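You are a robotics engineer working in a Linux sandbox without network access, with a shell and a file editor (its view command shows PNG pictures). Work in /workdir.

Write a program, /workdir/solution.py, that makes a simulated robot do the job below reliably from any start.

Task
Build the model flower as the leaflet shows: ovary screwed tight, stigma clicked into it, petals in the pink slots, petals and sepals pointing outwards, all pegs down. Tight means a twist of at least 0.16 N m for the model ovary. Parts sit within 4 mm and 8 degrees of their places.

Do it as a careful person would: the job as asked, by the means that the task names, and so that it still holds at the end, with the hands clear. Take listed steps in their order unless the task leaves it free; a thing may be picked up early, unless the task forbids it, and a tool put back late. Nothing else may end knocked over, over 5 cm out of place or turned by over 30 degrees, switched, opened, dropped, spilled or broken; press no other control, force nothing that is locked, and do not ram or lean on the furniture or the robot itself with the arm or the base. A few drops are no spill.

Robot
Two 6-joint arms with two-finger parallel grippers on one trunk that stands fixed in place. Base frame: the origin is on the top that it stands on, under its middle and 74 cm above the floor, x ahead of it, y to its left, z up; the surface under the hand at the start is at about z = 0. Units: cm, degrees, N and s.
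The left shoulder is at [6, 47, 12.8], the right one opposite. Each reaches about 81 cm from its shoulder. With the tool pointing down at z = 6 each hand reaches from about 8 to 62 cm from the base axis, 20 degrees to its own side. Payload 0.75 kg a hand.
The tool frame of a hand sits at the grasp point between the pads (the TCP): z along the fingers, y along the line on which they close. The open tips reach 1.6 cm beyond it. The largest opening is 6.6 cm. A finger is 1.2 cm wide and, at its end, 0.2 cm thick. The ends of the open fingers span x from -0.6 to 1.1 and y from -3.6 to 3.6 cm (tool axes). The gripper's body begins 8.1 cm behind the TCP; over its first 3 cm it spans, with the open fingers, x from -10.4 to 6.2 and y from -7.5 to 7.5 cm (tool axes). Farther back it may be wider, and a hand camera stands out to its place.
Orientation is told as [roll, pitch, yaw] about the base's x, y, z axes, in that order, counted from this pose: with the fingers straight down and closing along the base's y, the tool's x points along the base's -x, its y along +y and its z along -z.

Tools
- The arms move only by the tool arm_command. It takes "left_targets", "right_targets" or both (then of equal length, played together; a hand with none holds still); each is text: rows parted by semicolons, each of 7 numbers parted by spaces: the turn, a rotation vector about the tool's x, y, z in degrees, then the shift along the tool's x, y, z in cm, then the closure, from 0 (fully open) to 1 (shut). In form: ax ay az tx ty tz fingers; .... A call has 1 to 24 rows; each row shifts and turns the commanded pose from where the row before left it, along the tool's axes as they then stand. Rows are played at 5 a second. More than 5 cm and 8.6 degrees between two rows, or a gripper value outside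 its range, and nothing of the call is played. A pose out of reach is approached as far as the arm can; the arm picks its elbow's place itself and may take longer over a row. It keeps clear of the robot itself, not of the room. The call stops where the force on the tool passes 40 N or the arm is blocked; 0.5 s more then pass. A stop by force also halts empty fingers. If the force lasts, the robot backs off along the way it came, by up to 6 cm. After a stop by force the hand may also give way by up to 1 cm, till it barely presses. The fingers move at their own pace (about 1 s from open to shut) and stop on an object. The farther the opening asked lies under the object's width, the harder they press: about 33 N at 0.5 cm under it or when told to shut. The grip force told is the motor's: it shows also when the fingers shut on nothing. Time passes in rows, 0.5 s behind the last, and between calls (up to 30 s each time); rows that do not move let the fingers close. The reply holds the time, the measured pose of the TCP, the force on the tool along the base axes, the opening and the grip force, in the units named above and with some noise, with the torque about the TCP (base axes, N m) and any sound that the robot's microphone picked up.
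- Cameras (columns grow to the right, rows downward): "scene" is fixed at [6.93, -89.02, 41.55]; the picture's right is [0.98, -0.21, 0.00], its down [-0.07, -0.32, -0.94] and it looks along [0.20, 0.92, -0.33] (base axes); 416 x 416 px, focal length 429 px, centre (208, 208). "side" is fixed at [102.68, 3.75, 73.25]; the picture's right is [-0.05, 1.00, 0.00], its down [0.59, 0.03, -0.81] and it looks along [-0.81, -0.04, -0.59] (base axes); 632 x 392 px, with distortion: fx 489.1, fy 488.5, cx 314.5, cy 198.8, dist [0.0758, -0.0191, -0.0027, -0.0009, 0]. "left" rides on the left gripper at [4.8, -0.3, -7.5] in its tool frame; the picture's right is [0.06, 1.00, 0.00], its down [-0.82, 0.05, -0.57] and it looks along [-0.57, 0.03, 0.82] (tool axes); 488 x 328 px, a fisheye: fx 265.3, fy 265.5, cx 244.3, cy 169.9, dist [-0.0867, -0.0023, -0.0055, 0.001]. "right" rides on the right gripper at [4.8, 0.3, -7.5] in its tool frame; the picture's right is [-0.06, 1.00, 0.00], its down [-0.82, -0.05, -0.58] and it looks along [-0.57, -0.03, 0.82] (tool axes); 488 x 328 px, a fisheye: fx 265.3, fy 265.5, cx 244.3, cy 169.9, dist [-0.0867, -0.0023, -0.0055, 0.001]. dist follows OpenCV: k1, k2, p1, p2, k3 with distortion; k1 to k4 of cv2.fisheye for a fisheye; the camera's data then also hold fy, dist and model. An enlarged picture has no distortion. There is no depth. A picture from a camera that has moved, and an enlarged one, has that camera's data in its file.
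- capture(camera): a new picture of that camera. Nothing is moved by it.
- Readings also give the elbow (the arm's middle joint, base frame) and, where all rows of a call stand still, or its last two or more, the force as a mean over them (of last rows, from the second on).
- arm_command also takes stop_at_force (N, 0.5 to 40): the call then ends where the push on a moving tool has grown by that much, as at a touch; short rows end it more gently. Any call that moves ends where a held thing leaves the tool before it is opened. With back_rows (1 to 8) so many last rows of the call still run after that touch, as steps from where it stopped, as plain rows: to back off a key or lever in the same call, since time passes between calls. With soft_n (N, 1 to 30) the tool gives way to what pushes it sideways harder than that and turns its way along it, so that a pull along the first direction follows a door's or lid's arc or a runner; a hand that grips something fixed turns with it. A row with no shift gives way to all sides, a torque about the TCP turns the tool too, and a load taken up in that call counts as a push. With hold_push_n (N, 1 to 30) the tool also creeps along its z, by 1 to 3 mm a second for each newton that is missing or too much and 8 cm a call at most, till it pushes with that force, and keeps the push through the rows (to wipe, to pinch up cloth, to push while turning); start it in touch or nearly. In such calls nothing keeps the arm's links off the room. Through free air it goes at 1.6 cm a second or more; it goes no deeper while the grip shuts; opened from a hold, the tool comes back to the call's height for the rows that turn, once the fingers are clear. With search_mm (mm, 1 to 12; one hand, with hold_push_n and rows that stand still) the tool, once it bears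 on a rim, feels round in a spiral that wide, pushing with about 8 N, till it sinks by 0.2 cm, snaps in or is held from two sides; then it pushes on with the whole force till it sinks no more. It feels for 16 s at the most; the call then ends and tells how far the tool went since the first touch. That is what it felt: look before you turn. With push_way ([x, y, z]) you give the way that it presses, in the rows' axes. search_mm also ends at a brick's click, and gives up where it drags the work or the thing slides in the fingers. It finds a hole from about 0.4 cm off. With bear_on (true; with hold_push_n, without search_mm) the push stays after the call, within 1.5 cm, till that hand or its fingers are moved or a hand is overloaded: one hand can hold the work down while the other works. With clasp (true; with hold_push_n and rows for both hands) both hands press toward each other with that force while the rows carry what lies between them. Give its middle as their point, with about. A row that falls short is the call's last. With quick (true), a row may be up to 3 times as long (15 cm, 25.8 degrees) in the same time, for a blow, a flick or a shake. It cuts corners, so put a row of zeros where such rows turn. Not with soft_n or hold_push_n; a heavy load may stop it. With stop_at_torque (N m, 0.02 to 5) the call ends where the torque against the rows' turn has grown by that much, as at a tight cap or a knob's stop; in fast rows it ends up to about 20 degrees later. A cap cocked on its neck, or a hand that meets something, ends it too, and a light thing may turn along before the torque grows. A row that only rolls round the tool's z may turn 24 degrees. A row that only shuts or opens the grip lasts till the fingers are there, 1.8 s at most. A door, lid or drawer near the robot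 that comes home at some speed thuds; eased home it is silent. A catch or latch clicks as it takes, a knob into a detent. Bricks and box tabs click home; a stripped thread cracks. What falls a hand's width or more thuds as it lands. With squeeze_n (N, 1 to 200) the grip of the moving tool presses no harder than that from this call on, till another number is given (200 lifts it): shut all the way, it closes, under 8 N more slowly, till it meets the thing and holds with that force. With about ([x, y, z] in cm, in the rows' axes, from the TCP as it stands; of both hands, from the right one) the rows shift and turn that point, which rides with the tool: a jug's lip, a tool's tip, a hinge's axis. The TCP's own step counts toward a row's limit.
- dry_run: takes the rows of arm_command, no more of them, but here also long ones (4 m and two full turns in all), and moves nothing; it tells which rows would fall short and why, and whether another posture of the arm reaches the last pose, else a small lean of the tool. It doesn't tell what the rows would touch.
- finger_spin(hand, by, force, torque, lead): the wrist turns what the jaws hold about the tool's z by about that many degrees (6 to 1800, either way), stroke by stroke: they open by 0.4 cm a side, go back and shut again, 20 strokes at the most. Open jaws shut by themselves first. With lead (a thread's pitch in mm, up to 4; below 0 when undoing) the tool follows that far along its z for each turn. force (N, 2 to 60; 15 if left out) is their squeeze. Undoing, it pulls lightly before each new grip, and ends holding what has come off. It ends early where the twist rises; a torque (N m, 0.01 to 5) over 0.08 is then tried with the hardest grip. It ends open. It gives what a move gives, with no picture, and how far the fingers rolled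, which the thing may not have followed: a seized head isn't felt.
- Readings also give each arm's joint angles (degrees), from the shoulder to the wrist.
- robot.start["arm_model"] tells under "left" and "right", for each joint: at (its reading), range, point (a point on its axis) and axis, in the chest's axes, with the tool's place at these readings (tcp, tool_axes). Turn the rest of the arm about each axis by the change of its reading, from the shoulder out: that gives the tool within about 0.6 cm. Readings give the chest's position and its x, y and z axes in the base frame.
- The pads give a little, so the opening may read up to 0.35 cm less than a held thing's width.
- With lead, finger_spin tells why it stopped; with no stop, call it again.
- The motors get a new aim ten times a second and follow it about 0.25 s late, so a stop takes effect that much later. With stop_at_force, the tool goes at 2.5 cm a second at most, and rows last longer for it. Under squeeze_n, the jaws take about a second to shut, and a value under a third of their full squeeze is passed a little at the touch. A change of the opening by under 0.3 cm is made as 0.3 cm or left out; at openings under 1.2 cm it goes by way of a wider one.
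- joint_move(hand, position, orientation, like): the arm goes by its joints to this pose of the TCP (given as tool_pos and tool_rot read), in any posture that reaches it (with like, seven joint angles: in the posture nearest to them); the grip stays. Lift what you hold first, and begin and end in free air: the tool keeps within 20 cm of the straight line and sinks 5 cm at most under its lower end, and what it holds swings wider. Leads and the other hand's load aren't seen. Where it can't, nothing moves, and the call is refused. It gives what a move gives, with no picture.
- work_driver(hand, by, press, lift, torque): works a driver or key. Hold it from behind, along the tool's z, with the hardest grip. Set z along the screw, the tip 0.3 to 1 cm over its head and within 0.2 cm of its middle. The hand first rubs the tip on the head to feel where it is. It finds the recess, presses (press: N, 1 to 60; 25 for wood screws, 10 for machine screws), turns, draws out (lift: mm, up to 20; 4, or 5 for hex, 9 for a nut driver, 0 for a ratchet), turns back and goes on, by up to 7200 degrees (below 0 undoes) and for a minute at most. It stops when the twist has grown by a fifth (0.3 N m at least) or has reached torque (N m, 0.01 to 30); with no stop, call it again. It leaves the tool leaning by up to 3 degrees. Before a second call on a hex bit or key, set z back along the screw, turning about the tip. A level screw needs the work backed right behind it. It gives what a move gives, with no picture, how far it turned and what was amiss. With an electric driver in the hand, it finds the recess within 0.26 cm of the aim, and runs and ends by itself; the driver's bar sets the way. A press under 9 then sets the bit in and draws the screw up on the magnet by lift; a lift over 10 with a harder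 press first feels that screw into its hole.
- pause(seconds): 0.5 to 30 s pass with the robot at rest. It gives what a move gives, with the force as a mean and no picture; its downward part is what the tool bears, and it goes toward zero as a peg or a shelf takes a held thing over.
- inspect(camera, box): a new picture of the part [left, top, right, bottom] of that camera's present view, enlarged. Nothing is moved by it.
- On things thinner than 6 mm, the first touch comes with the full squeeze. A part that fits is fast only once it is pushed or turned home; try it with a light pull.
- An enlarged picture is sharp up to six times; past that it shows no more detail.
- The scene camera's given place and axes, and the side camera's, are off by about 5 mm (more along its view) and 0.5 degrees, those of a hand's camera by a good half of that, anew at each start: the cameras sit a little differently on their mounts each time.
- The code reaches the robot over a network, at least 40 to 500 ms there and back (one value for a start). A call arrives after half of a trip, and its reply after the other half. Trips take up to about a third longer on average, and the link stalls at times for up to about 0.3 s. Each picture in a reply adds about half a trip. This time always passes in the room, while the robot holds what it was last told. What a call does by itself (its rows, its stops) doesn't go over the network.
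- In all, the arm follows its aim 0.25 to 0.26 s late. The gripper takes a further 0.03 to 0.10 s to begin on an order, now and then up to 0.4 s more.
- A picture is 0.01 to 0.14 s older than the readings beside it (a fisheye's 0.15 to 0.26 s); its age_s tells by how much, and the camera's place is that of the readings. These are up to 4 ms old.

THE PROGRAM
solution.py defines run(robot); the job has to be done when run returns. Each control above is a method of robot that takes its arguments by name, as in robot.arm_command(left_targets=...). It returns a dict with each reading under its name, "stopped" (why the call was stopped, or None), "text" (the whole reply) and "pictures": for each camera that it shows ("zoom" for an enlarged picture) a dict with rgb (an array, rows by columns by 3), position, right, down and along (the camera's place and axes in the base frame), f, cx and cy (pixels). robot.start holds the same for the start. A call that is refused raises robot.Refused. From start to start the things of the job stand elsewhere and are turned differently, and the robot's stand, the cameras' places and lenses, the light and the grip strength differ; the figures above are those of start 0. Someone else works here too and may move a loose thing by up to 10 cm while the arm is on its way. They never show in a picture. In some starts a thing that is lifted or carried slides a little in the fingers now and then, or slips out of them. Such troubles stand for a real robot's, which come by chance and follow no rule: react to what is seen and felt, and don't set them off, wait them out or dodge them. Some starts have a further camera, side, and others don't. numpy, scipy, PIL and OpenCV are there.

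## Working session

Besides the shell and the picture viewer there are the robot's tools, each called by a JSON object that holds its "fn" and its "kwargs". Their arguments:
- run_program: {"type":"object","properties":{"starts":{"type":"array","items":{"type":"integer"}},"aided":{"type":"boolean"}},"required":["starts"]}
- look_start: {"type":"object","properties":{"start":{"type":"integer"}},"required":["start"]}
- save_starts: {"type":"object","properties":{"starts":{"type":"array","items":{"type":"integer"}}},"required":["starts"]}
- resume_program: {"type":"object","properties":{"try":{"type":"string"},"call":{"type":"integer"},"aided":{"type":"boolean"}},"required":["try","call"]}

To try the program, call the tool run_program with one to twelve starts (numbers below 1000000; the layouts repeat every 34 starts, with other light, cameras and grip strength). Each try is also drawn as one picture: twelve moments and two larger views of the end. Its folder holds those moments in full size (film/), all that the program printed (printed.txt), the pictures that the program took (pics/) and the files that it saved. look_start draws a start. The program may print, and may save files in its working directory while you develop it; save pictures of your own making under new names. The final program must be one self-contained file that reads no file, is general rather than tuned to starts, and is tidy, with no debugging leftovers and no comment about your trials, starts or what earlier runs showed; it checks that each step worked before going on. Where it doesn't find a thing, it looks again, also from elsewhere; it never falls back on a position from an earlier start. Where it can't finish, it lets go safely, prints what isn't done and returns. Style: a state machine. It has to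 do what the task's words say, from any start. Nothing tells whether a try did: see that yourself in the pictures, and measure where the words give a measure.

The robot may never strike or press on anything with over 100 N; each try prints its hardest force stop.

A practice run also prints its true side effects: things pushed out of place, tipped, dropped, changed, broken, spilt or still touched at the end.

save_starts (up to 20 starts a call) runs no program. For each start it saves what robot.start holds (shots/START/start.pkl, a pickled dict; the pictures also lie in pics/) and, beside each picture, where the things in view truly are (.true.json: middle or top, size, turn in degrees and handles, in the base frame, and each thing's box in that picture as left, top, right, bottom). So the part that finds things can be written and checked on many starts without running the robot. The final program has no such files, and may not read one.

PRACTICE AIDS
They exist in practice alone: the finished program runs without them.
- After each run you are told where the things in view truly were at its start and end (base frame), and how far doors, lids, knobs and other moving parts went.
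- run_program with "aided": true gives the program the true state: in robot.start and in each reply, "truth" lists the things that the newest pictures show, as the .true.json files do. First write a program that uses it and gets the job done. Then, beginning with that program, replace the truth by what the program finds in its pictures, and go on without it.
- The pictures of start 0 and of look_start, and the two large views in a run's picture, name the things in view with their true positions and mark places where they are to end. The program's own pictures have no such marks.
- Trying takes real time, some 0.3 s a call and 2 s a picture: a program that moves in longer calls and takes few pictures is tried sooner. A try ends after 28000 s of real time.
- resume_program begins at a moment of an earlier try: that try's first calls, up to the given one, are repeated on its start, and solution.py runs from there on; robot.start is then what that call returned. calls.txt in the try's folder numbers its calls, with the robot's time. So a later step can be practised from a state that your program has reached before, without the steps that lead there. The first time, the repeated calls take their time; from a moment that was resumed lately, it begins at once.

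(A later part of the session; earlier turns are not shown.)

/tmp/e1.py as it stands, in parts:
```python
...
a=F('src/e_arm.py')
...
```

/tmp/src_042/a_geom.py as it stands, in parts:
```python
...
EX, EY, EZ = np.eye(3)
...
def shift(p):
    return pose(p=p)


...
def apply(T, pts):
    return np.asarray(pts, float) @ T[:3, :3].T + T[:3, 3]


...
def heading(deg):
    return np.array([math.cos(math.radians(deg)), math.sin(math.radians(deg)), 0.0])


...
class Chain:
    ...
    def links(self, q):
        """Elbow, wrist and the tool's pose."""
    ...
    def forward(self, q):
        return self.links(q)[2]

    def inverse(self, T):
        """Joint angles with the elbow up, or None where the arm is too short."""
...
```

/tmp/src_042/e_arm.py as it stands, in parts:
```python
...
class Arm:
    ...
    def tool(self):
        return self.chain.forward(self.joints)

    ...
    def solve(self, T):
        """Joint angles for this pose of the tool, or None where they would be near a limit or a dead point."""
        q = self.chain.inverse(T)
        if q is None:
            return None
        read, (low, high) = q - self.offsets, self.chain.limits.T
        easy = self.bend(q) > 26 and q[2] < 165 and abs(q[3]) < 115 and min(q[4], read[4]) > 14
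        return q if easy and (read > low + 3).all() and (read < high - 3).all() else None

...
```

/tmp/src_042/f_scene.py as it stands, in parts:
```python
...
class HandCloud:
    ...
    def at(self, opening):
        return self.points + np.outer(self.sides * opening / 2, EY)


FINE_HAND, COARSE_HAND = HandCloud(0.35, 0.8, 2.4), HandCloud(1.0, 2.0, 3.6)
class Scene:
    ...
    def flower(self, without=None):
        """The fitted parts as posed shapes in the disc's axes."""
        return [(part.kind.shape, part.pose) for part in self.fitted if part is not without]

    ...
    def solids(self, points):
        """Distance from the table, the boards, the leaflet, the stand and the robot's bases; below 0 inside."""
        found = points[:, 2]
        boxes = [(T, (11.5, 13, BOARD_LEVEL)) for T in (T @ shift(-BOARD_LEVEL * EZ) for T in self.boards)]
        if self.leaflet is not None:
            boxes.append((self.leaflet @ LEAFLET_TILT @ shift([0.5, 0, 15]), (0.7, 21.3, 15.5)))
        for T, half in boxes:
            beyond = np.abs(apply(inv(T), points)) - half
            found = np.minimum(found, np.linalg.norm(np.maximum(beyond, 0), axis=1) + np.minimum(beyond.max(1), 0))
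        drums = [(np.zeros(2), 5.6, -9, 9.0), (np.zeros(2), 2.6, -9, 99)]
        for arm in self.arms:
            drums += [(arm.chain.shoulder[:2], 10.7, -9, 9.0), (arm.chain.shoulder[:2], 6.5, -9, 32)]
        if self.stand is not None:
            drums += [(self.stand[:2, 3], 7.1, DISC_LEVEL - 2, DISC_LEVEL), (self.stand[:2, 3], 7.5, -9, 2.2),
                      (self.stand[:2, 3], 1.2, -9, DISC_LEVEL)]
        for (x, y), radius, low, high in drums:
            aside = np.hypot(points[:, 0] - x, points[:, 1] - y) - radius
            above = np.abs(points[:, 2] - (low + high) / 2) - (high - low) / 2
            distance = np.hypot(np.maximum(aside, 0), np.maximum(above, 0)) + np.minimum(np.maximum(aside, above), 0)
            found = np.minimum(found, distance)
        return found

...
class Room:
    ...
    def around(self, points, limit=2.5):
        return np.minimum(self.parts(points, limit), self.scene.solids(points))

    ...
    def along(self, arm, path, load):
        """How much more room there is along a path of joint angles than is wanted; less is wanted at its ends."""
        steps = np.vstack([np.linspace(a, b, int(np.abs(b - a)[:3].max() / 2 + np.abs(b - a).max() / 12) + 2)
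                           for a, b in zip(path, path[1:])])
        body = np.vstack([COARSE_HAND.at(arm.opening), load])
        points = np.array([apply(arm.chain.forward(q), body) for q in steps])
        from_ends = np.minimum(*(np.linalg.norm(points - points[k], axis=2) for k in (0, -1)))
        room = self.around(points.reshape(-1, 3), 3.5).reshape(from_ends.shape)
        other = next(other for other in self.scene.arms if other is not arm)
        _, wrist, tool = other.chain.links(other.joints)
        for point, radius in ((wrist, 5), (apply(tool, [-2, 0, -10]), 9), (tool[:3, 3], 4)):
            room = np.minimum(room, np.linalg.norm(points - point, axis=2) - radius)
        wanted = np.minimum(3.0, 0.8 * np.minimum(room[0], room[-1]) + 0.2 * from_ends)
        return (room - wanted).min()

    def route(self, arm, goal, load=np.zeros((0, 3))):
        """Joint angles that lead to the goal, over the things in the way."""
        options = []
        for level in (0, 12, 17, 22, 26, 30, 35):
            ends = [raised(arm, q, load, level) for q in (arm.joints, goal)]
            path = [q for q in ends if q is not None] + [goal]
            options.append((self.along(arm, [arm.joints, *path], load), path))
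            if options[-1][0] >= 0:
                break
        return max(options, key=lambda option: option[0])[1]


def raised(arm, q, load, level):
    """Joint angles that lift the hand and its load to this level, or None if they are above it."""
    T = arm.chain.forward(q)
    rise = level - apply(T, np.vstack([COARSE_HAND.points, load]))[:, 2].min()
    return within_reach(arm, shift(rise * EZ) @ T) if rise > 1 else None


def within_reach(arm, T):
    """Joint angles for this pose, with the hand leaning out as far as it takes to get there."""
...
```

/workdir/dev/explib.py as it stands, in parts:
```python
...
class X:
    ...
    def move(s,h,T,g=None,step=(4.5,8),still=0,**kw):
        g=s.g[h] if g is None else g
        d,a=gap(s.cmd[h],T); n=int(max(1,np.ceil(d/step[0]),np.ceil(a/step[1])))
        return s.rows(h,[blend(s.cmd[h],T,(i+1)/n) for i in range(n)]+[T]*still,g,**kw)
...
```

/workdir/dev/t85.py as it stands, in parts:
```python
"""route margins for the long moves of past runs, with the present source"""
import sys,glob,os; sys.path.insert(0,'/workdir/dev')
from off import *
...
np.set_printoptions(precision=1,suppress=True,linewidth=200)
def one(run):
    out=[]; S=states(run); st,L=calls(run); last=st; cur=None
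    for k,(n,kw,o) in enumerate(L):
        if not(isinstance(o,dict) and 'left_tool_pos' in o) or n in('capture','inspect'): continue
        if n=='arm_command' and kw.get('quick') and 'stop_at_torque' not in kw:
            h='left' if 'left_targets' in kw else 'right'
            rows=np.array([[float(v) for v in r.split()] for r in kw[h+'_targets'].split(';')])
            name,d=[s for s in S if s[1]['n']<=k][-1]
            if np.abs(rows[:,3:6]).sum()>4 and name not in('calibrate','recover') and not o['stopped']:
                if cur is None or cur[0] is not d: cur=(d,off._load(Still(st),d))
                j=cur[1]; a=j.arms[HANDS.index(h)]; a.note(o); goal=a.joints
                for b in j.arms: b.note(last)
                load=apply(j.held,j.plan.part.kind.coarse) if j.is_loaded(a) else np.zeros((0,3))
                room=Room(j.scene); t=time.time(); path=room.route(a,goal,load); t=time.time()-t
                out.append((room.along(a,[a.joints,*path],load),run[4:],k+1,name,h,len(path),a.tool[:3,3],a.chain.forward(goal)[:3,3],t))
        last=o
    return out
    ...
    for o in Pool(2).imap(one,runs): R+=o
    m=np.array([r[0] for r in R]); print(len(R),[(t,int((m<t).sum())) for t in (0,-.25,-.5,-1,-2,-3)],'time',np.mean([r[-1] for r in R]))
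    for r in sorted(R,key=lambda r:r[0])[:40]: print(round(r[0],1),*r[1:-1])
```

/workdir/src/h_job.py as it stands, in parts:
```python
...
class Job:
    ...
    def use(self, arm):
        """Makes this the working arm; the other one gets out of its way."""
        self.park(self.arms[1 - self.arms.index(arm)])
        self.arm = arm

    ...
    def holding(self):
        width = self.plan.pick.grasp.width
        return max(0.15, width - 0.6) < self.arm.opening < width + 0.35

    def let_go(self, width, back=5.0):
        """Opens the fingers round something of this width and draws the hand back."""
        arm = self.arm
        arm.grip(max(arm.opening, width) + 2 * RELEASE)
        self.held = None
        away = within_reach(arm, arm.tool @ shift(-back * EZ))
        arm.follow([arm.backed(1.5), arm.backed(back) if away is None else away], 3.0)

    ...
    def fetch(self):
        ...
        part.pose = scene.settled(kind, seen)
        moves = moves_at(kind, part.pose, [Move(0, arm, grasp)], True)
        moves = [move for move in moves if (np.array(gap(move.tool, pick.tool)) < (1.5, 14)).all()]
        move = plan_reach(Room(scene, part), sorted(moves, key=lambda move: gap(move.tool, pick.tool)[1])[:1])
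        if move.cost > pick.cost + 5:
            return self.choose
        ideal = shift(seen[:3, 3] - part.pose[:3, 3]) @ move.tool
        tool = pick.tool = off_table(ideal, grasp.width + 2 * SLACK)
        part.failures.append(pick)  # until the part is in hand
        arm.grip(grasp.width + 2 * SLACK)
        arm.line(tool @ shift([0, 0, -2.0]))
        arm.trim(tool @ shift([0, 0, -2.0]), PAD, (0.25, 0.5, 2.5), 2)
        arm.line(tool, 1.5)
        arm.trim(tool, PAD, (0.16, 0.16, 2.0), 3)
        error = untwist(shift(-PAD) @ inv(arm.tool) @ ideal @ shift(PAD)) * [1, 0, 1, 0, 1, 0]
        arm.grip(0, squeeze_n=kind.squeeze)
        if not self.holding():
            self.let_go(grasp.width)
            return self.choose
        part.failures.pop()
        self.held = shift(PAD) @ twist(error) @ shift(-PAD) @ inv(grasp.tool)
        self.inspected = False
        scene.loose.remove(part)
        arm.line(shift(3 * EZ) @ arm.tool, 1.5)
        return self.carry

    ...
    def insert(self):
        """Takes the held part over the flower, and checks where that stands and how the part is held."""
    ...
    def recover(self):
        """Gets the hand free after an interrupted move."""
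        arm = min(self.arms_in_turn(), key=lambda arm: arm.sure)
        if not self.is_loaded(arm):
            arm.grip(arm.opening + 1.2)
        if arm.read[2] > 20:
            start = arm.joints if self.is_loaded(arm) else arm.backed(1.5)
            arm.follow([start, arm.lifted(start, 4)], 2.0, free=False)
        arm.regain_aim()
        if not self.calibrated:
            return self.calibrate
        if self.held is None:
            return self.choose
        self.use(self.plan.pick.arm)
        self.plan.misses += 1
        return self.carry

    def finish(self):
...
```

```bash
cd /workdir; python3 - <<'E'
import sys; sys.path.insert(0,'/workdir/dev'); from ed import F
f=F('src/f_scene.py')
f.rep('''        drums = [(np.zeros(2), 5.6, -9, 9.0), (np.zeros(2), 2.6, -9, 99)]
''','''        mast = -0.25 * points[:, 2], 0  # it leans backward
        drums = [((0, 0), 5.6, -9, 9.0), (mast, 2.6, -9, 99)]
''')
s=open('dev/t85.py').read()
s=s.replace("def one(run):",'''def worst(self,arm,path,load):
    steps = np.vstack([np.linspace(a, b, int(np.abs(b - a)[:3].max() / 2 + np.abs(b - a).max() / 12) + 2) for a, b in zip(path, path[1:])])
    body = np.vstack([COARSE_HAND.at(arm.opening), load])
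    points = np.array([apply(arm.chain.forward(q), body) for q in steps])
    from_ends = np.minimum(*(np.linalg.norm(points - points[k], axis=2) for k in (0, -1)))
    room = self.around(points.reshape(-1, 3), 3.5).reshape(from_ends.shape)
    wanted = np.minimum(3.0, 0.8 * np.minimum(room[0], room[-1]) + 0.2 * from_ends)
    i=np.unravel_index((room-wanted).argmin(),room.shape); k=np.unravel_index(room.argmin(),room.shape)
    return f'| room {room[i]:.1f} at {points[i]} pt {body[i[1]]} {i[0]}/{len(steps)} | least {room.min():.1f} ends {room[[0,-1]].min():.1f} stand {self.scene.stand[:2,3]}'
def one(run):''').replace("a.tool[:3,3],a.chain.forward(goal)[:3,3],t)","a.tool[:3,3].round(),a.chain.forward(goal)[:3,3].round(),worst(room,a,[a.joints,*path],load),t)")
open('dev/t85.py','w').write(s)
E
time python3 dev/t85.py 039 040 041 042 | sed 's/  */ /g'
```

```text
3247 [(0, 43), (-0.25, 30), (-0.5, 24), (-1, 17), (-2, 5), (-3, 0)] time 0.021426322242095355
-2.7 start185 403 insert left 2 [14. 11. 5.] [27. -3. 23.] | room 0.3 at [19.6 4. 12.2] pt [-3.8 -0.2 4.7] 32/51 | least 0.3 ends 1.6 stand [27.9 -3.5]
-2.4 start266 233 fetch right 3 [ 6. -19. 9.] [ 4. -18. 7.] | room 0.6 at [-10.3 -2.7 34.7] pt [ -3.8 -4. -25. ] 61/69 | least 0.6 ends 1.0 stand [30.5 0.7]
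-2.3 start201 63 lay_down left 1 [34. 7. 6.] [16. 16. 6.] | room 0.7 at [23.3 11.6 2.5] pt [1.7 1.1 2.7] 13/25 | least 0.4 ends 0.8 stand [32. -2.2]
-2.2 start241 496 lay_down right 3 [ 39. -27. 12.] [12. 15. 18.] | room 0.8 at [-6.2 0.5 38. ] pt [ 3.8 -2.4 -25. ] 64/74 | least 0.8 ends 1.6 stand [31.5 6.1]
-2.2 start235 64 lay_down left 1 [34. 7. 6.] [16. 16. 6.] | room 0.8 at [23.5 11.5 2.6] pt [1.7 1.1 2.7] 13/26 | least 0.4 ends 0.8 stand [32. -2.2]
-1.8 start161 227 insert left 2 [26. 19. 6.] [30. 2. 21.] | room 1.2 at [27.1 15.6 13.1] pt [-0.1 -0.2 3.6] 13/52 | least 1.2 ends 1.8 stand [33.5 5.6]
-1.6 start142 201 fetch right 3 [ 8. -15. 5.] [ 16. -21. 5.] | room 1.4 at [-7.6 -3.9 27.4] pt [ 3.8 4. -25. ] 11/77 | least 1.4 ends 1.7 stand [28.1 -2.6]
-1.6 start263 234 insert left 2 [26. 18. 7.] [29. 8. 21.] | room 1.4 at [27.2 16.3 11.2] pt [-1.3 2. -1.5] 2/38 | least 1.4 ends 1.4 stand [33.5 5.6]
-1.3 start235 55 fetch left 1 [38. 8. 6.] [35. 10. 7.] | room 0.7 at [33.8 5.4 10.8] pt [-1.3 -4.8 -1.5] 32/41 | least 0.7 ends 1.6 stand [32. -2.2]
-1.2 start201 55 fetch left 1 [38. 8. 6.] [35. 10. 7.] | room 0.8 at [33.9 5.5 10.7] pt [-1.3 -4.8 -1.5] 32/41 | least 0.8 ends 1.7 stand [32. -2.2]
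-1.2 start178 62 insert left 3 [55. 18. 6.] [33. -3. 16.] | room 1.8 at [57.2 17.2 10.3] pt [0.8 1.7 1.6] 6/62 | least 0.2 ends 0.5 stand [34.3 -2.3]
-1.2 start227 374 lay_down left 3 [48. 27. 6.] [11. -2. 7.] | room 1.8 at [23.8 0.6 15.4] pt [-11.5 -3.7 -8.1] 76/80 | least 1.7 ends 2.7 stand [36.2 -3.3]
-1.1 start266 242 lay_down right 3 [ 7. -21. 7.] [ 6. -18. 5.] | room 1.9 at [-6.8 -4.5 28.5] pt [ -3.8 -4. -25. ] 4/52 | least 1.9 ends 2.6 stand [30.5 0.7]
-1.1 start174 244 insert left 2 [26. 14. 7.] [32. -6. 21.] | room 1.9 at [31.2 11.4 12.3] pt [-4.5 -3. 1.1] 4/46 | least 1.8 ends 1.8 stand [32.4 -2. ]
-1.0 start246 62 insert left 3 [55. 18. 6.] [33. -3. 16.] | room 1.5 at [56.8 16.3 9.7] pt [0.1 1.7 2. ] 5/61 | least 0.8 ends 1.1 stand [34.3 -2.3]
-1.0 start204 361 fetch left 3 [24. 44. 27.] [ 17. -10. 6.] | room 1.5 at [27.3 -3.9 14.1] pt [ 2.9 7.5 -11.2] 67/70 | least 1.5 ends 2.2 stand [39.9 -5. ]
-1.0 start136 413 insert left 2 [22. 7. 5.] [40. -3. 23.] | room 1.9 at [29.3 3.5 15.9] pt [-2.8 7.5 -8.1] 2/42 | least 1.5 ends 1.9 stand [40. -5.]
-0.7 start175 228 lay_down right 3 [ 20. -28. 6.] [ 6. -18. 5.] | room 2.3 at [ 19.9 -10.2 12. ] pt [-11.5 -3.7 -12.5] 2/56 | least 1.6 ends 1.6 stand [29.3 -0.1]
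-0.7 start142 196 lay_down right 3 [ 34. -50. 6.] [ 11. -17. 5.] | room 2.3 at [-5.8 -4.8 27.7] pt [ 3.8 4. -25. ] 81/91 | least 2.3 ends 2.7 stand [28.1 -2.6]
-0.7 start175 220 fetch right 2 [24. 2. 18.] [ 19. -25. 7.] | room 2.3 at [ 19.7 -10.1 12.2] pt [-11.5 -3.7 -8.1] 44/49 | least 2.3 ends 3.3 stand [29.3 -0.1]
-0.7 start155 253 insert right 3 [ 11. -35. 6.] [38. -3. 21.] | room 2.3 at [ 6.1 -38.4 32.9] pt [-11.5 0.7 -8.1] 12/58 | least -0.1 ends -0.1 stand [33.5 0.7]
-0.7 start149 61 lay_down left 3 [37. 11. 6.] [11. 21. 6.] | room 2.1 at [34. 9. 11.4] pt [ 1.4 -3.2 -1.5] 3/61 | least 1.8 ends 1.8 stand [28. 2.]
-0.7 start136 400 lay_down right 3 [ 15. -34. 5.] [21. 7. 4.] | room 1.7 at [26.4 1.7 14.3] pt [ 1.5 7.5 -8.1] 85/87 | least 1.7 ends 1.8 stand [40. -5.]
-0.5 start164 211 fetch right 3 [ 13. -13. 8.] [ 13. -12. 8.] | room 2.5 at [17.4 5.6 11.1] pt [-11.5 -3.7 -12.5] 29/31 | least 2.1 ends 2.1 stand [30.5 0.7]
-0.4 start251 61 lay_down left 3 [37. 11. 6.] [11. 21. 6.] | room 2.4 at [34.1 9.1 12. ] pt [ 1.4 -3.2 -1.5] 3/60 | least 1.9 ends 1.9 stand [28. 2.]
-0.4 start160 365 fetch right 3 [ 14. -15. 7.] [ 10. -14. 6.] | room 2.6 at [-7.5 -5.1 27.1] pt [ 3.8 4. -25. ] 26/31 | least 1.8 ends 1.8 stand [26.9 1.5]
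-0.4 start244 303 lay_down right 3 [ 21. -18. 5.] [ 16. -18. 5.] | room 1.8 at [ 29.3 -15.1 13.1] pt [-11.5 3.7 -8.1] 43/46 | least 1.6 ends 1.9 stand [28.6 -2.3]
-0.3 start228 378 lay_down right 3 [ 13. -30. 5.] [ 9. -13. 5.] | room 2.3 at [13.6 -6.9 15.6] pt [-1.4 -7.5 -8.1] 33/36 | least 2.2 ends 2.6 stand [26.8 1.5]
-0.3 start160 373 insert right 3 [ 14. -15. 5.] [27. -0. 23.] | room 2.7 at [13.1 -6.6 15.7] pt [-2.8 7.5 -8.1] 2/57 | least 1.6 ends 1.6 stand [26.9 1.5]
-0.3 start241 803 finish left 2 [15. 24. 9.] [24. 44. 27.] | room 1.8 at [24. 18.6 14.5] pt [ 2.9 7.5 -8.1] 1/35 | least 1.1 ends 1.1 stand [31.5 6.1]
-0.2 start264 273 lay_down right 3 [ 24. -25. 7.] [ 12. -17. 5.] | room 2.4 at [ 28.3 -24.9 7.2] pt [-0.9 -2.6 3.1] 2/39 | least 1.7 ends 1.7 stand [25.1 2.1]
-0.2 start263 487 fetch right 2 [ 13. -14. 6.] [ 24. -44. 27.] | room 2.1 at [20.4 1.8 11.9] pt [-11.5 -3.7 -12.5] 1/51 | least 2.1 ends 2.3 stand [33.6 5.6]
-0.1 start222 269 insert left 3 [25. 41. 6.] [26. 40. 35.] | room 2.9 at [17.8 40.3 4.5] pt [-7.2 1.4 4.3] 3/70 | least 1.8 ends 1.8 stand [34. -1.4]
-0.1 start161 481 fetch right 2 [ 13. -13. 6.] [ 24. -44. 27.] | room 2.1 at [20.4 2.2 12. ] pt [-11.5 -3.7 -12.5] 1/52 | least 2.1 ends 2.5 stand [33.5 5.6]
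-0.1 start175 76 insert left 3 [20. 10. 6.] [30. 1. 16.] | room 2.9 at [22. 6.6 11.6] pt [-0.3 -1.7 2.5] 5/60 | least 2.7 ends 2.7 stand [29.3 -0.1]
-0.1 start136 465 insert right 3 [ 42. -22. 13.] [37. -4. 30.] | room 2.9 at [ 44.2 -19.6 14.7] pt [ 1.5 -0.5 7.6] 12/58 | least 1.9 ends 1.9 stand [40.1 -5. ]
-0.1 start142 212 insert right 3 [ 14. -18. 5.] [29. 3. 20.] | room 2.9 at [ 16.4 -11. 11.7] pt [-0.2 -5.9 1.8] 5/73 | least 2.8 ends 2.8 stand [28.1 -2.6]
-0.1 start266 247 fetch right 3 [ 2. -17. 5.] [ 13. -17. 6.] | room 2.9 at [-6.3 -5.5 24.8] pt [ -2.8 7.5 -11.2] 8/87 | least 2.9 ends 3.0 stand [30.5 0.7]
-0.1 start204 414 insert right 3 [ 42. -22. 13.] [37. -4. 31.] | room 2.9 at [ 43.8 -19.4 15.5] pt [ 1.4 -2.1 -1.5] 2/52 | least 1.8 ends 1.8 stand [39.9 -5. ]
-0.0 start241 658 lay_down left 3 [15. 37. 5.] [ 7. 22. 5.] | room -0.2 at [10.3 37.5 2.3] pt [-3. -0.4 4.1] 0/85 | least -0.2 ends -0.2 stand [31.5 6.1]
real	1m13.259s
user	2m16.899s
sys	0m2.352s
```

```bash
cd /workdir; python3 - <<'E'
import sys; sys.path.insert(0,'/workdir/dev'); from ed import F
f=F('src/e_arm.py')
f.rep('''        """Joint angles for this pose of the tool, or None where they would be near a limit or a dead point."""
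        q = self.chain.inverse(T)
        if q is None:
            return None
''','''        """Joint angles for this pose of the tool, or None near a limit, a dead point or the robot's mast."""
        q = self.chain.inverse(T)
        if q is None or q[0] > 93 and self.side * self.chain.links(q)[1][1] < 0:
            return None
''')
f=F('src/f_scene.py')
f.rep('''        """How much more room there is along a path of joint angles than is wanted; less is wanted at its ends."""''',
'''        """How badly a path of joint angles falls short of the room that is wanted; less is wanted at its ends."""''')
f.rep('''        return (room - wanted).min()
''','''        return (np.maximum(wanted - room, 0).max(1) ** 3).sum()
''')
f.rep('''            if options[-1][0] >= 0:
                break
        return max(options, key=lambda option: option[0])[1]''','''            if options[-1][0] == 0:
                break
        return min(options, key=lambda option: option[0])[1]''')
f=F('src/h_job.py')
f.rep('''        part.failures.append(pick)  # until the part is in hand
''','')
f.rep('''        if not self.holding():
            self.let_go(grasp.width)
            return self.choose
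        part.failures.pop()
''','''        if not self.holding():
            part.failures.append(pick)
            self.let_go(grasp.width)
            return self.choose
''')
f.rep('''        if self.held is None:
            return self.choose
        self.use(self.plan.pick.arm)
        self.plan.misses += 1
        return self.carry
''','''        if self.plan is not None:
            self.plan.part.failures.append(self.plan.pick)
            self.plan.misses += 1
        if self.held is None:
            return self.inspect
        self.use(self.plan.pick.arm)
        return self.carry
''')
f.rep('''"""Gets the hand free after an interrupted move."""''','''"""Gets the hand free after an interrupted move, which may also have shifted the flower."""''')
s=open('dev/t85.py').read()
s=s.replace("out.append((room.along(a,[a.joints,*path],load)","out.append((-room.along(a,[a.joints,*path],load)").replace("(0,-.25,-.5,-1,-2,-3)","(0,-1,-5,-20,-50)").replace("[:40]","[:16]")
open('dev/t85.py','w').write(s)
E
time python3 dev/t85.py 039 040 041 042 | sed 's/  */ /g'; dev/rg.sh 042_start244 221 290 170
```

```text
3247 [(0, 45), (-1, 21), (-5, 15), (-20, 8), (-50, 4)] time 0.02190494192245009
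-145.2 start241 496 lay_down right 2 [ 39. -27. 12.] [12. 15. 18.] | room 0.1 at [31.8 5.3 19.5] pt [-1.9 0.2 3.4] 61/77 | least 0.1 ends 1.6 stand [31.5 6.1]
-89.4 start201 63 lay_down left 1 [34. 7. 6.] [16. 16. 6.] | room 0.7 at [23.3 11.6 2.5] pt [1.7 1.1 2.7] 13/25 | least 0.4 ends 0.8 stand [32. -2.2]
-86.6 start235 64 lay_down left 3 [34. 7. 6.] [16. 16. 6.] | room 0.2 at [34.1 4.8 9.9] pt [-0.1 -1.9 1.6] 3/42 | least 0.2 ends 0.8 stand [32. -2.2]
-74.5 start266 233 fetch right 3 [ 6. -19. 9.] [ 4. -18. 7.] | room 0.5 at [-9.8 -2.8 33.6] pt [ -3.8 -4. -25. ] 54/61 | least 0.5 ends 1.0 stand [30.5 0.7]
-48.9 start185 403 insert left 3 [14. 11. 5.] [27. -3. 23.] | room 0.1 at [24.6 9.6 14.7] pt [ 2.9 7.5 -8.1] 4/70 | least 0.1 ends 1.6 stand [27.9 -3.5]
-37.8 start263 234 insert left 2 [26. 18. 7.] [29. 8. 21.] | room 1.1 at [26.7 16.2 11.5] pt [-0.1 0.7 2.3] 6/39 | least 1.1 ends 1.4 stand [33.5 5.6]
-31.9 start142 201 fetch right 3 [ 8. -15. 5.] [ 16. -21. 5.] | room 1.3 at [-8.2 -3.9 32.6] pt [ 3.8 4. -25. ] 13/82 | least 1.3 ends 1.7 stand [28.1 -2.6]
-28.1 start161 227 insert left 2 [26. 19. 6.] [30. 2. 21.] | room 1.1 at [26.4 16.1 11.6] pt [ 1.1 -0.7 2.3] 6/54 | least 1.1 ends 1.8 stand [33.5 5.6]
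-18.5 start235 55 fetch left 1 [38. 8. 6.] [35. 10. 7.] | room 0.7 at [33.8 5.4 10.8] pt [-1.3 -4.8 -1.5] 32/41 | least 0.7 ends 1.6 stand [32. -2.2]
-17.7 start185 67 fetch right 3 [ 24. -44. 27.] [14. 10. 7.] | room 1.4 at [-5.8 1.3 38.6] pt [ 3.8 -2.4 -25. ] 74/86 | least 1.4 ends 3.4 stand [27.9 -3.6]
-14.6 start219 67 fetch right 3 [ 24. -44. 27.] [14. 10. 7.] | room 1.5 at [-5.8 1.5 38.7] pt [ 3.8 -2.4 -25. ] 74/86 | least 1.5 ends 3.4 stand [27.9 -3.5]
-12.6 start201 55 fetch left 3 [38. 8. 6.] [35. 10. 7.] | room 1.3 at [33.7 6. 11.5] pt [ 0.8 -3.3 1.6] 53/57 | least 1.2 ends 1.7 stand [32. -2.2]
-7.4 start227 374 lay_down left 3 [48. 27. 6.] [11. -2. 7.] | room 1.5 at [23.8 0.4 14.9] pt [-11.5 -3.7 -8.1] 92/96 | least 1.5 ends 2.7 stand [36.2 -3.3]
-6.1 start178 62 insert left 3 [55. 18. 6.] [33. -3. 16.] | room 1.3 at [57.2 16.3 11.2] pt [0.7 1.2 2.7] 3/64 | least 0.2 ends 0.5 stand [34.3 -2.3]
-5.7 start266 242 lay_down right 3 [ 7. -21. 7.] [ 6. -18. 5.] | room 1.9 at [-6.8 -4.5 28.5] pt [ -3.8 -4. -25. ] 4/52 | least 1.9 ends 2.6 stand [30.5 0.7]
-4.5 start246 62 insert left 3 [55. 18. 6.] [33. -3. 16.] | room 1.5 at [56.8 16.3 9.7] pt [0.1 1.7 2. ] 5/61 | least 0.8 ends 1.1 stand [34.3 -2.3]
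[221 362] CHOOSE
[221 362] FETCH sepal [41.6 5.5 1.5] [ 0.2 1. -0. ] left 90/50 4.73 
[224 368] part pic 60 q 0.95 t 0.95 seen 1.00 n1 [ 0.15 -0.06 0.22 -1.09 -2. -0.17]
[226 371] trim 0 True [ 0.16 0.12 -0.04 -0.08 -0.02 -0.15] -> [ 0.16 0.12 -0.04 -0.08 -0.02 -0.15]
[227 373] trim 0 True [ 0.12 0.1 -0.08 -0.12 0.12 0.09] -> [ 0.12 0.1 -0.08 -0.12 0.12 0.09]
[229 376] opening 1.48
[229 376] CARRY
[230 376] held True pic 61 q 0.76 t 0.76 seen 0.72 n1 [-0.15 -0.01 -0.03 1.25 3.6 -0.74]
[230 376] INSERT
[232 380] held True pic 62 q 0.83 t 0.83 seen 0.68 n1 [ 0.01 -0.01 0.03 0.1 0.05 -0.36]
[232 380] stand True pic 62 q 0.90 t 0.90 seen 0.41 n1 [ 0.08 -0.02 0.02 -0.24 -0.11 0.09]
[232 380] ALIGN
[235 384] held True pic 63 q 0.84 t 0.84 seen 0.70 n1 [-0.01 -0.01 0.03 -0.06 -0.45 -0.12]
[235 384] stand True pic 63 q 0.92 t 0.92 seen 0.49 n1 [-0.04 0.03 -0.01 -0.4 -0.2 -0.02]
[235 384] trim 0 True [ 0.05 -0.06 -0.14 -0.38 -0.28 0.2 ] -> [ 0.05 -0.06 -0.14 -0.38 -0.28 0.2 ]
[235 384] SEAT
[236 386] sepal seated 1.42
[236 386] WITHDRAW
[237 388] INSERT
[239 389] held True pic 64 q 0.83 t 0.83 seen 0.69 n1 [ 0. -0. 0.01 -0.03 0.14 0.04]
[239 389] stand True pic 64 q 0.91 t 0.91 seen 0.43 n1 [ 0.24 -0.14 0.06 -0.12 -0.1 -1.87]
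[239 389] ALIGN
[242 392] held True pic 65 q 0.82 t 0.82 seen 0.71 n1 [-0.02 -0. -0.01 -0.2 0.4 0.12]
[242 392] stand True pic 65 q 0.92 t 0.92 seen 0.48 n1 [-0.07 0.05 -0.05 -0.01 -0.06 -0.15]
[245 396] trim 3 True [-0.07 -0.01 -0.47 0.65 0.23 0.02] -> [-0.03 -0.01 0.17 0.27 -0.15 0.2 ]
[245 396] SEAT
[246 398] sepal seated 1.38
[246 398] WITHDRAW
[247 400] INSERT
[249 401] held True pic 66 q 0.83 t 0.83 seen 0.71 n1 [ 0.02 -0. 0.01 -0. -0.51 -0.02]
[249 401] stand True pic 66 q 0.91 t 0.91 seen 0.45 n1 [ 0.04 -0.07 0.08 -0.03 -0.06 -0.15]
[249 401] ALIGN
[252 404] held True pic 67 q 0.79 t 0.79 seen 0.75 n1 [-0.02 -0. 0. -0.16 0.27 0.19]
[252 404] stand True pic 67 q 0.91 t 0.91 seen 0.49 n1 [-0.03 0.03 -0.08 0. 0.12 -0.01]
[255 408] trim 3 True [-0.02 0.1 -0.42 0.39 0.42 0.43] -> [ 0.01 -0.03 -0.07 0.25 -0.19 0.76]
[255 408] SEAT
[256 410] sepal seated 1.29
[256 410] WITHDRAW
[257 412] INSERT
[259 413] held True pic 68 q 0.76 t 0.76 seen 0.71 n1 [ 0.02 0. -0. 0.05 -0.44 -0.14]
[259 413] stand True pic 68 q 0.86 t 0.85 seen 0.43 n1 [ 0.2 -0.1 0.09 -0.09 -0.14 -1.52]
[259 413] ALIGN
[262 416] held True pic 69 q 0.80 t 0.80 seen 0.73 n1 [-0.01 0. -0.01 -0.19 -0.3 0.27]
[262 416] stand True pic 69 q 0.91 t 0.91 seen 0.48 n1 [-0.07 0.05 -0.11 0.06 0.15 -0.08]
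[264 419] trim 2 True [-0.28 0.02 -0.66 0.12 1.08 0.44] -> [-0.05 -0.01 0.06 -1.3 0.07 -0.49]
[264 419] SEAT
[265 421] sepal seated 1.36
[265 421] WITHDRAW
[266 423] INSERT
[268 424] held True pic 70 q 0.82 t 0.82 seen 0.67 n1 [ 0.03 0. 0.01 0.07 -0.45 -0.34]
[268 424] stand True pic 70 q 0.89 t 0.89 seen 0.44 n1 [ 0.11 -0.09 0.08 -0.02 -0.08 -0.67]
[268 424] ALIGN
[271 428] held True pic 71 q 0.82 t 0.82 seen 0.71 n1 [-0.02 -0. -0.02 -0.21 0.2 0.24]
[271 428] stand True pic 71 q 0.90 t 0.90 seen 0.50 n1 [-0.02 0.04 -0.04 -0.1 -0.07 0.04]
[274 431] trim 3 True [-0.15 -0.03 -0.46 0.54 0.14 -0.12] -> [-0.03 -0.03 -0.02 0.03 -0.35 -0.47]
[274 431] SEAT
[275 433] sepal seated 1.33
[275 433] WITHDRAW
[276 435] INSERT
[278 436] held True pic 72 q 0.91 t 0.91 seen 0.66 n5 [-0.25 0.05 0.06 -0.06 26.36 -0.98]
[278 436] stand True pic 72 q 0.87 t 0.84 seen 0.43 n1 [ 0.17 -0.09 0.03 0.05 -0.08 -1.28]
[278 436] INSERT
[280 439] held False pic 73 q 0.24 t 0.24 seen 0.71 n31 [-0.07 0.01 -0.1 0.6 10.78 -0.07]
[280 439] stand True pic 73 q 0.98 t 0.98 seen 0.63 n1 [-0.04 0.01 -0.04 -0.19 0.23 -0.31]
[282 441] held False pic 74 q 0.18 t 0.18 seen 0.71 n31 [-0.5 0.01 0.04 0.27 27.56 0.61]
[282 441] stand True pic 74 q 0.97 t 0.97 seen 0.32 n1 [-0.01 -0.01 -0.09 -0.07 0.05 0.27]
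[284 444] held False pic 75 q 0.38 t 0.38 seen 0.71 n31 [ 0.28 -0. 0.42 0.26 -28.98 -1.29]
[284 444] stand True pic 75 q 0.96 t 0.96 seen 0.87 n1 [ 0. -0.01 0.02 0.09 0.07 -0.12]
[284 444] GIVE_BACK
[284 444] LAY_DOWN
[287 450] trim 1 True [ 0.05 0.1 -0.27 -0.28 -0.1 -0.02] -> [-0.15 -0.09 -0.11 -1.32 0.77 -0.22]
[289 453] CHOOSE
[289 453] FETCH sepal [42.7 6. 0.9] [-0.3 0. 0.9] left 0/10 0.39 
real	1m15.219s
user	2m19.267s
sys	0m2.885s
```

```bash
cd /workdir; python3 - <<'E'
import sys; sys.path.insert(0,'/workdir/dev'); from ed import F
f=F('src/f_scene.py')
f.rep('''        """How badly a path of joint angles falls short of the room that is wanted; less is wanted at its ends."""''',
'''        """How much more room there is along a path of joint angles than is wanted; less is wanted at its ends."""''')
f.rep('''        return (np.maximum(wanted - room, 0).max(1) ** 3).sum()
''','''        return (room - wanted).min()
''')
f.rep('''        """Joint angles that lead to the goal, over the things in the way."""
        options = []
        for level in (0, 12, 17, 22, 26, 30, 35):
            ends = [raised(arm, q, load, level) for q in (arm.joints, goal)]
''','''        """Joint angles that lead to the goal, over the things in the way; if need be the hand rises on a slant."""
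        options = []
        asides = [0 * EX, *(distance * heading(angle) for distance in (5, 10) for angle in range(0, 360, 45))]
        for aside, level in itertools.product(asides, (0, 12, 17, 22, 26, 30, 35)):
            ends = [raised(arm, q, load, level, aside) for q in (arm.joints, goal)]
''')
f.rep('''            if options[-1][0] == 0:
                break
        return min(options, key=lambda option: option[0])[1]''','''            if options[-1][0] >= 0:
                break
        return max(options, key=lambda option: option[0])[1]''')
f.rep('''def raised(arm, q, load, level):
    """Joint angles that lift the hand and its load to this level, or None if they are above it."""''','''def raised(arm, q, load, level, aside):
    """Joint angles that lift the hand and its load to this level and shift them aside, or None if they are above it."""''')
f.rep('''within_reach(arm, shift(rise * EZ) @ T) if rise > 1''','''within_reach(arm, shift(rise * EZ + aside) @ T) if rise > 1''')
s=open('dev/t85.py').read()
s=s.replace("out.append((-room.along(a,[a.joints,*path],load)","out.append((room.along(a,[a.joints,*path],load)").replace("(0,-1,-5,-20,-50)","(0,-.25,-.5,-1,-2,-3)").replace("np.mean([r[-1] for r in R])","np.mean([r[-1] for r in R]),max(r[-1] for r in R)")
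open('dev/t85.py','w').write(s)
E
time python3 dev/t85.py 039 040 041 042 | sed 's/  */ /g'; cd runs/042_start244; python3 ../../dev/mont.py /tmp/m.jpg 4 420 o060_part.jpg o061_held.jpg o063_held.jpg o067_held.jpg o072_held.jpg o073_held.jpg o09[0-3]_held.jpg
```

```text
3247 [(0, 8), (-0.25, 4), (-0.5, 1), (-1, 0), (-2, 0), (-3, 0)] time 0.031072233580133165 3.502213954925537
-0.8 start185 403 insert left 3 [14. 11. 5.] [27. -3. 23.] | room 2.2 at [22.6 10.2 13.4] pt [ 1.5 7.5 -8.1] 3/69 | least 1.6 ends 1.6 stand [27.9 -3.5]
-0.4 start201 63 lay_down left 3 [34. 7. 6.] [16. 16. 6.] | room 2.5 at [33.9 6.9 8.1] pt [ 0.3 -2.3 0.7] 2/56 | least 0.8 ends 0.8 stand [32. -2.2]
-0.4 start227 374 lay_down left 3 [48. 27. 6.] [11. -2. 7.] | room 2.6 at [30.8 10.8 16.9] pt [ 0.5 -0.2 3.6] 40/76 | least 2.4 ends 2.7 stand [36.2 -3.3]
-0.4 start235 64 lay_down left 3 [34. 7. 6.] [16. 16. 6.] | room 2.6 at [34.6 6.8 8. ] pt [-0.4 -2.2 0.8] 2/56 | least 0.8 ends 0.8 stand [32. -2.2]
-0.0 start241 658 lay_down left 3 [15. 37. 5.] [ 7. 22. 5.] | room -0.2 at [10.3 37.5 2.3] pt [-3. -0.4 4.1] 0/85 | least -0.2 ends -0.2 stand [31.5 6.1]
-0.0 start155 253 insert right 3 [ 11. -35. 6.] [38. -3. 21.] | room -0.1 at [ 8.2 -36.6 3.6] pt [-0.4 -3.3 2.6] 0/68 | least -0.1 ends -0.1 stand [33.5 0.7]
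-0.0 start228 378 lay_down right 3 [ 13. -30. 5.] [ 9. -13. 5.] | room 2.7 at [13.2 -6.7 15.5] pt [-1.4 -7.5 -8.1] 59/62 | least 2.4 ends 2.6 stand [26.8 1.5]
-0.0 start266 319 insert left 3 [37. 44. 6.] [34. -0. 21.] | room -0.0 at [39.5 37.4 1.8] pt [-8.1 -0.8 3.6] 0/65 | least -0.0 ends -0.0 stand [30.5 0.7]
0.0 start180 269 fetch left 2 [27. 5. 18.] [46. 41. 9.] | room 3.0 at [30.6 9.6 16.9] pt [-0.1 1.2 1.6] 6/55 | least 3.0 ends 3.5 stand [27.7 0.4]
0.0 start180 337 insert right 2 [ 37. -33. 10.] [27. 0. 24.] | room 3.0 at [34.6 -9.3 17.8] pt [ 1.4 -0.2 6.4] 33/42 | least 1.6 ends 1.6 stand [27.7 0.3]
0.0 start182 326 insert left 1 [40. 42. 6.] [32. -1. 21.] | room 3.0 at [34.2 41.6 4.1] pt [-8.7 -0. 0.4] 4/48 | least 1.7 ends 1.8 stand [27.5 -0.7]
0.0 start178 85 screw right 1 [ 24. -44. 27.] [34. -2. 19.] | room 2.9 at [33.8 -1. 18.4] pt [ 0.8 -3.3 1.6] 50/53 | least 2.8 ends 3.1 stand [34.3 -2.3]
0.0 start155 505 insert right 2 [ 37. -22. 13.] [34. 1. 31.] | room 3.0 at [35.8 -0.8 22.5] pt [2.7 0.5 7.5] 47/51 | least 1.4 ends 1.4 stand [33.5 0.7]
0.0 start142 349 fetch left 2 [30. -5. 18.] [24. 44. 9.] | room 2.4 at [30.1 -4.3 17. ] pt [ 0.9 -1.4 1.2] 1/58 | least 2.4 ends 2.4 stand [28.1 -2.6]
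0.0 start152 255 fetch left 1 [33. 7. 18.] [21. 43. 9.] | room 3.0 at [33.7 10.7 16.2] pt [ 0.8 -1.1 1.6] 5/45 | least 3.0 ends 3.1 stand [28.4 6.9]
0.0 start201 439 fetch right 2 [34. -0. 23.] [ 41. -31. 14.] | room 3.0 at [34.4 -1.3 22.5] pt [-0.4 1.5 0.8] 3/45 | least 1.7 ends 1.8 stand [31.9 -2.2]
real	1m27.713s
user	2m43.493s
sys	0m3.001s
```

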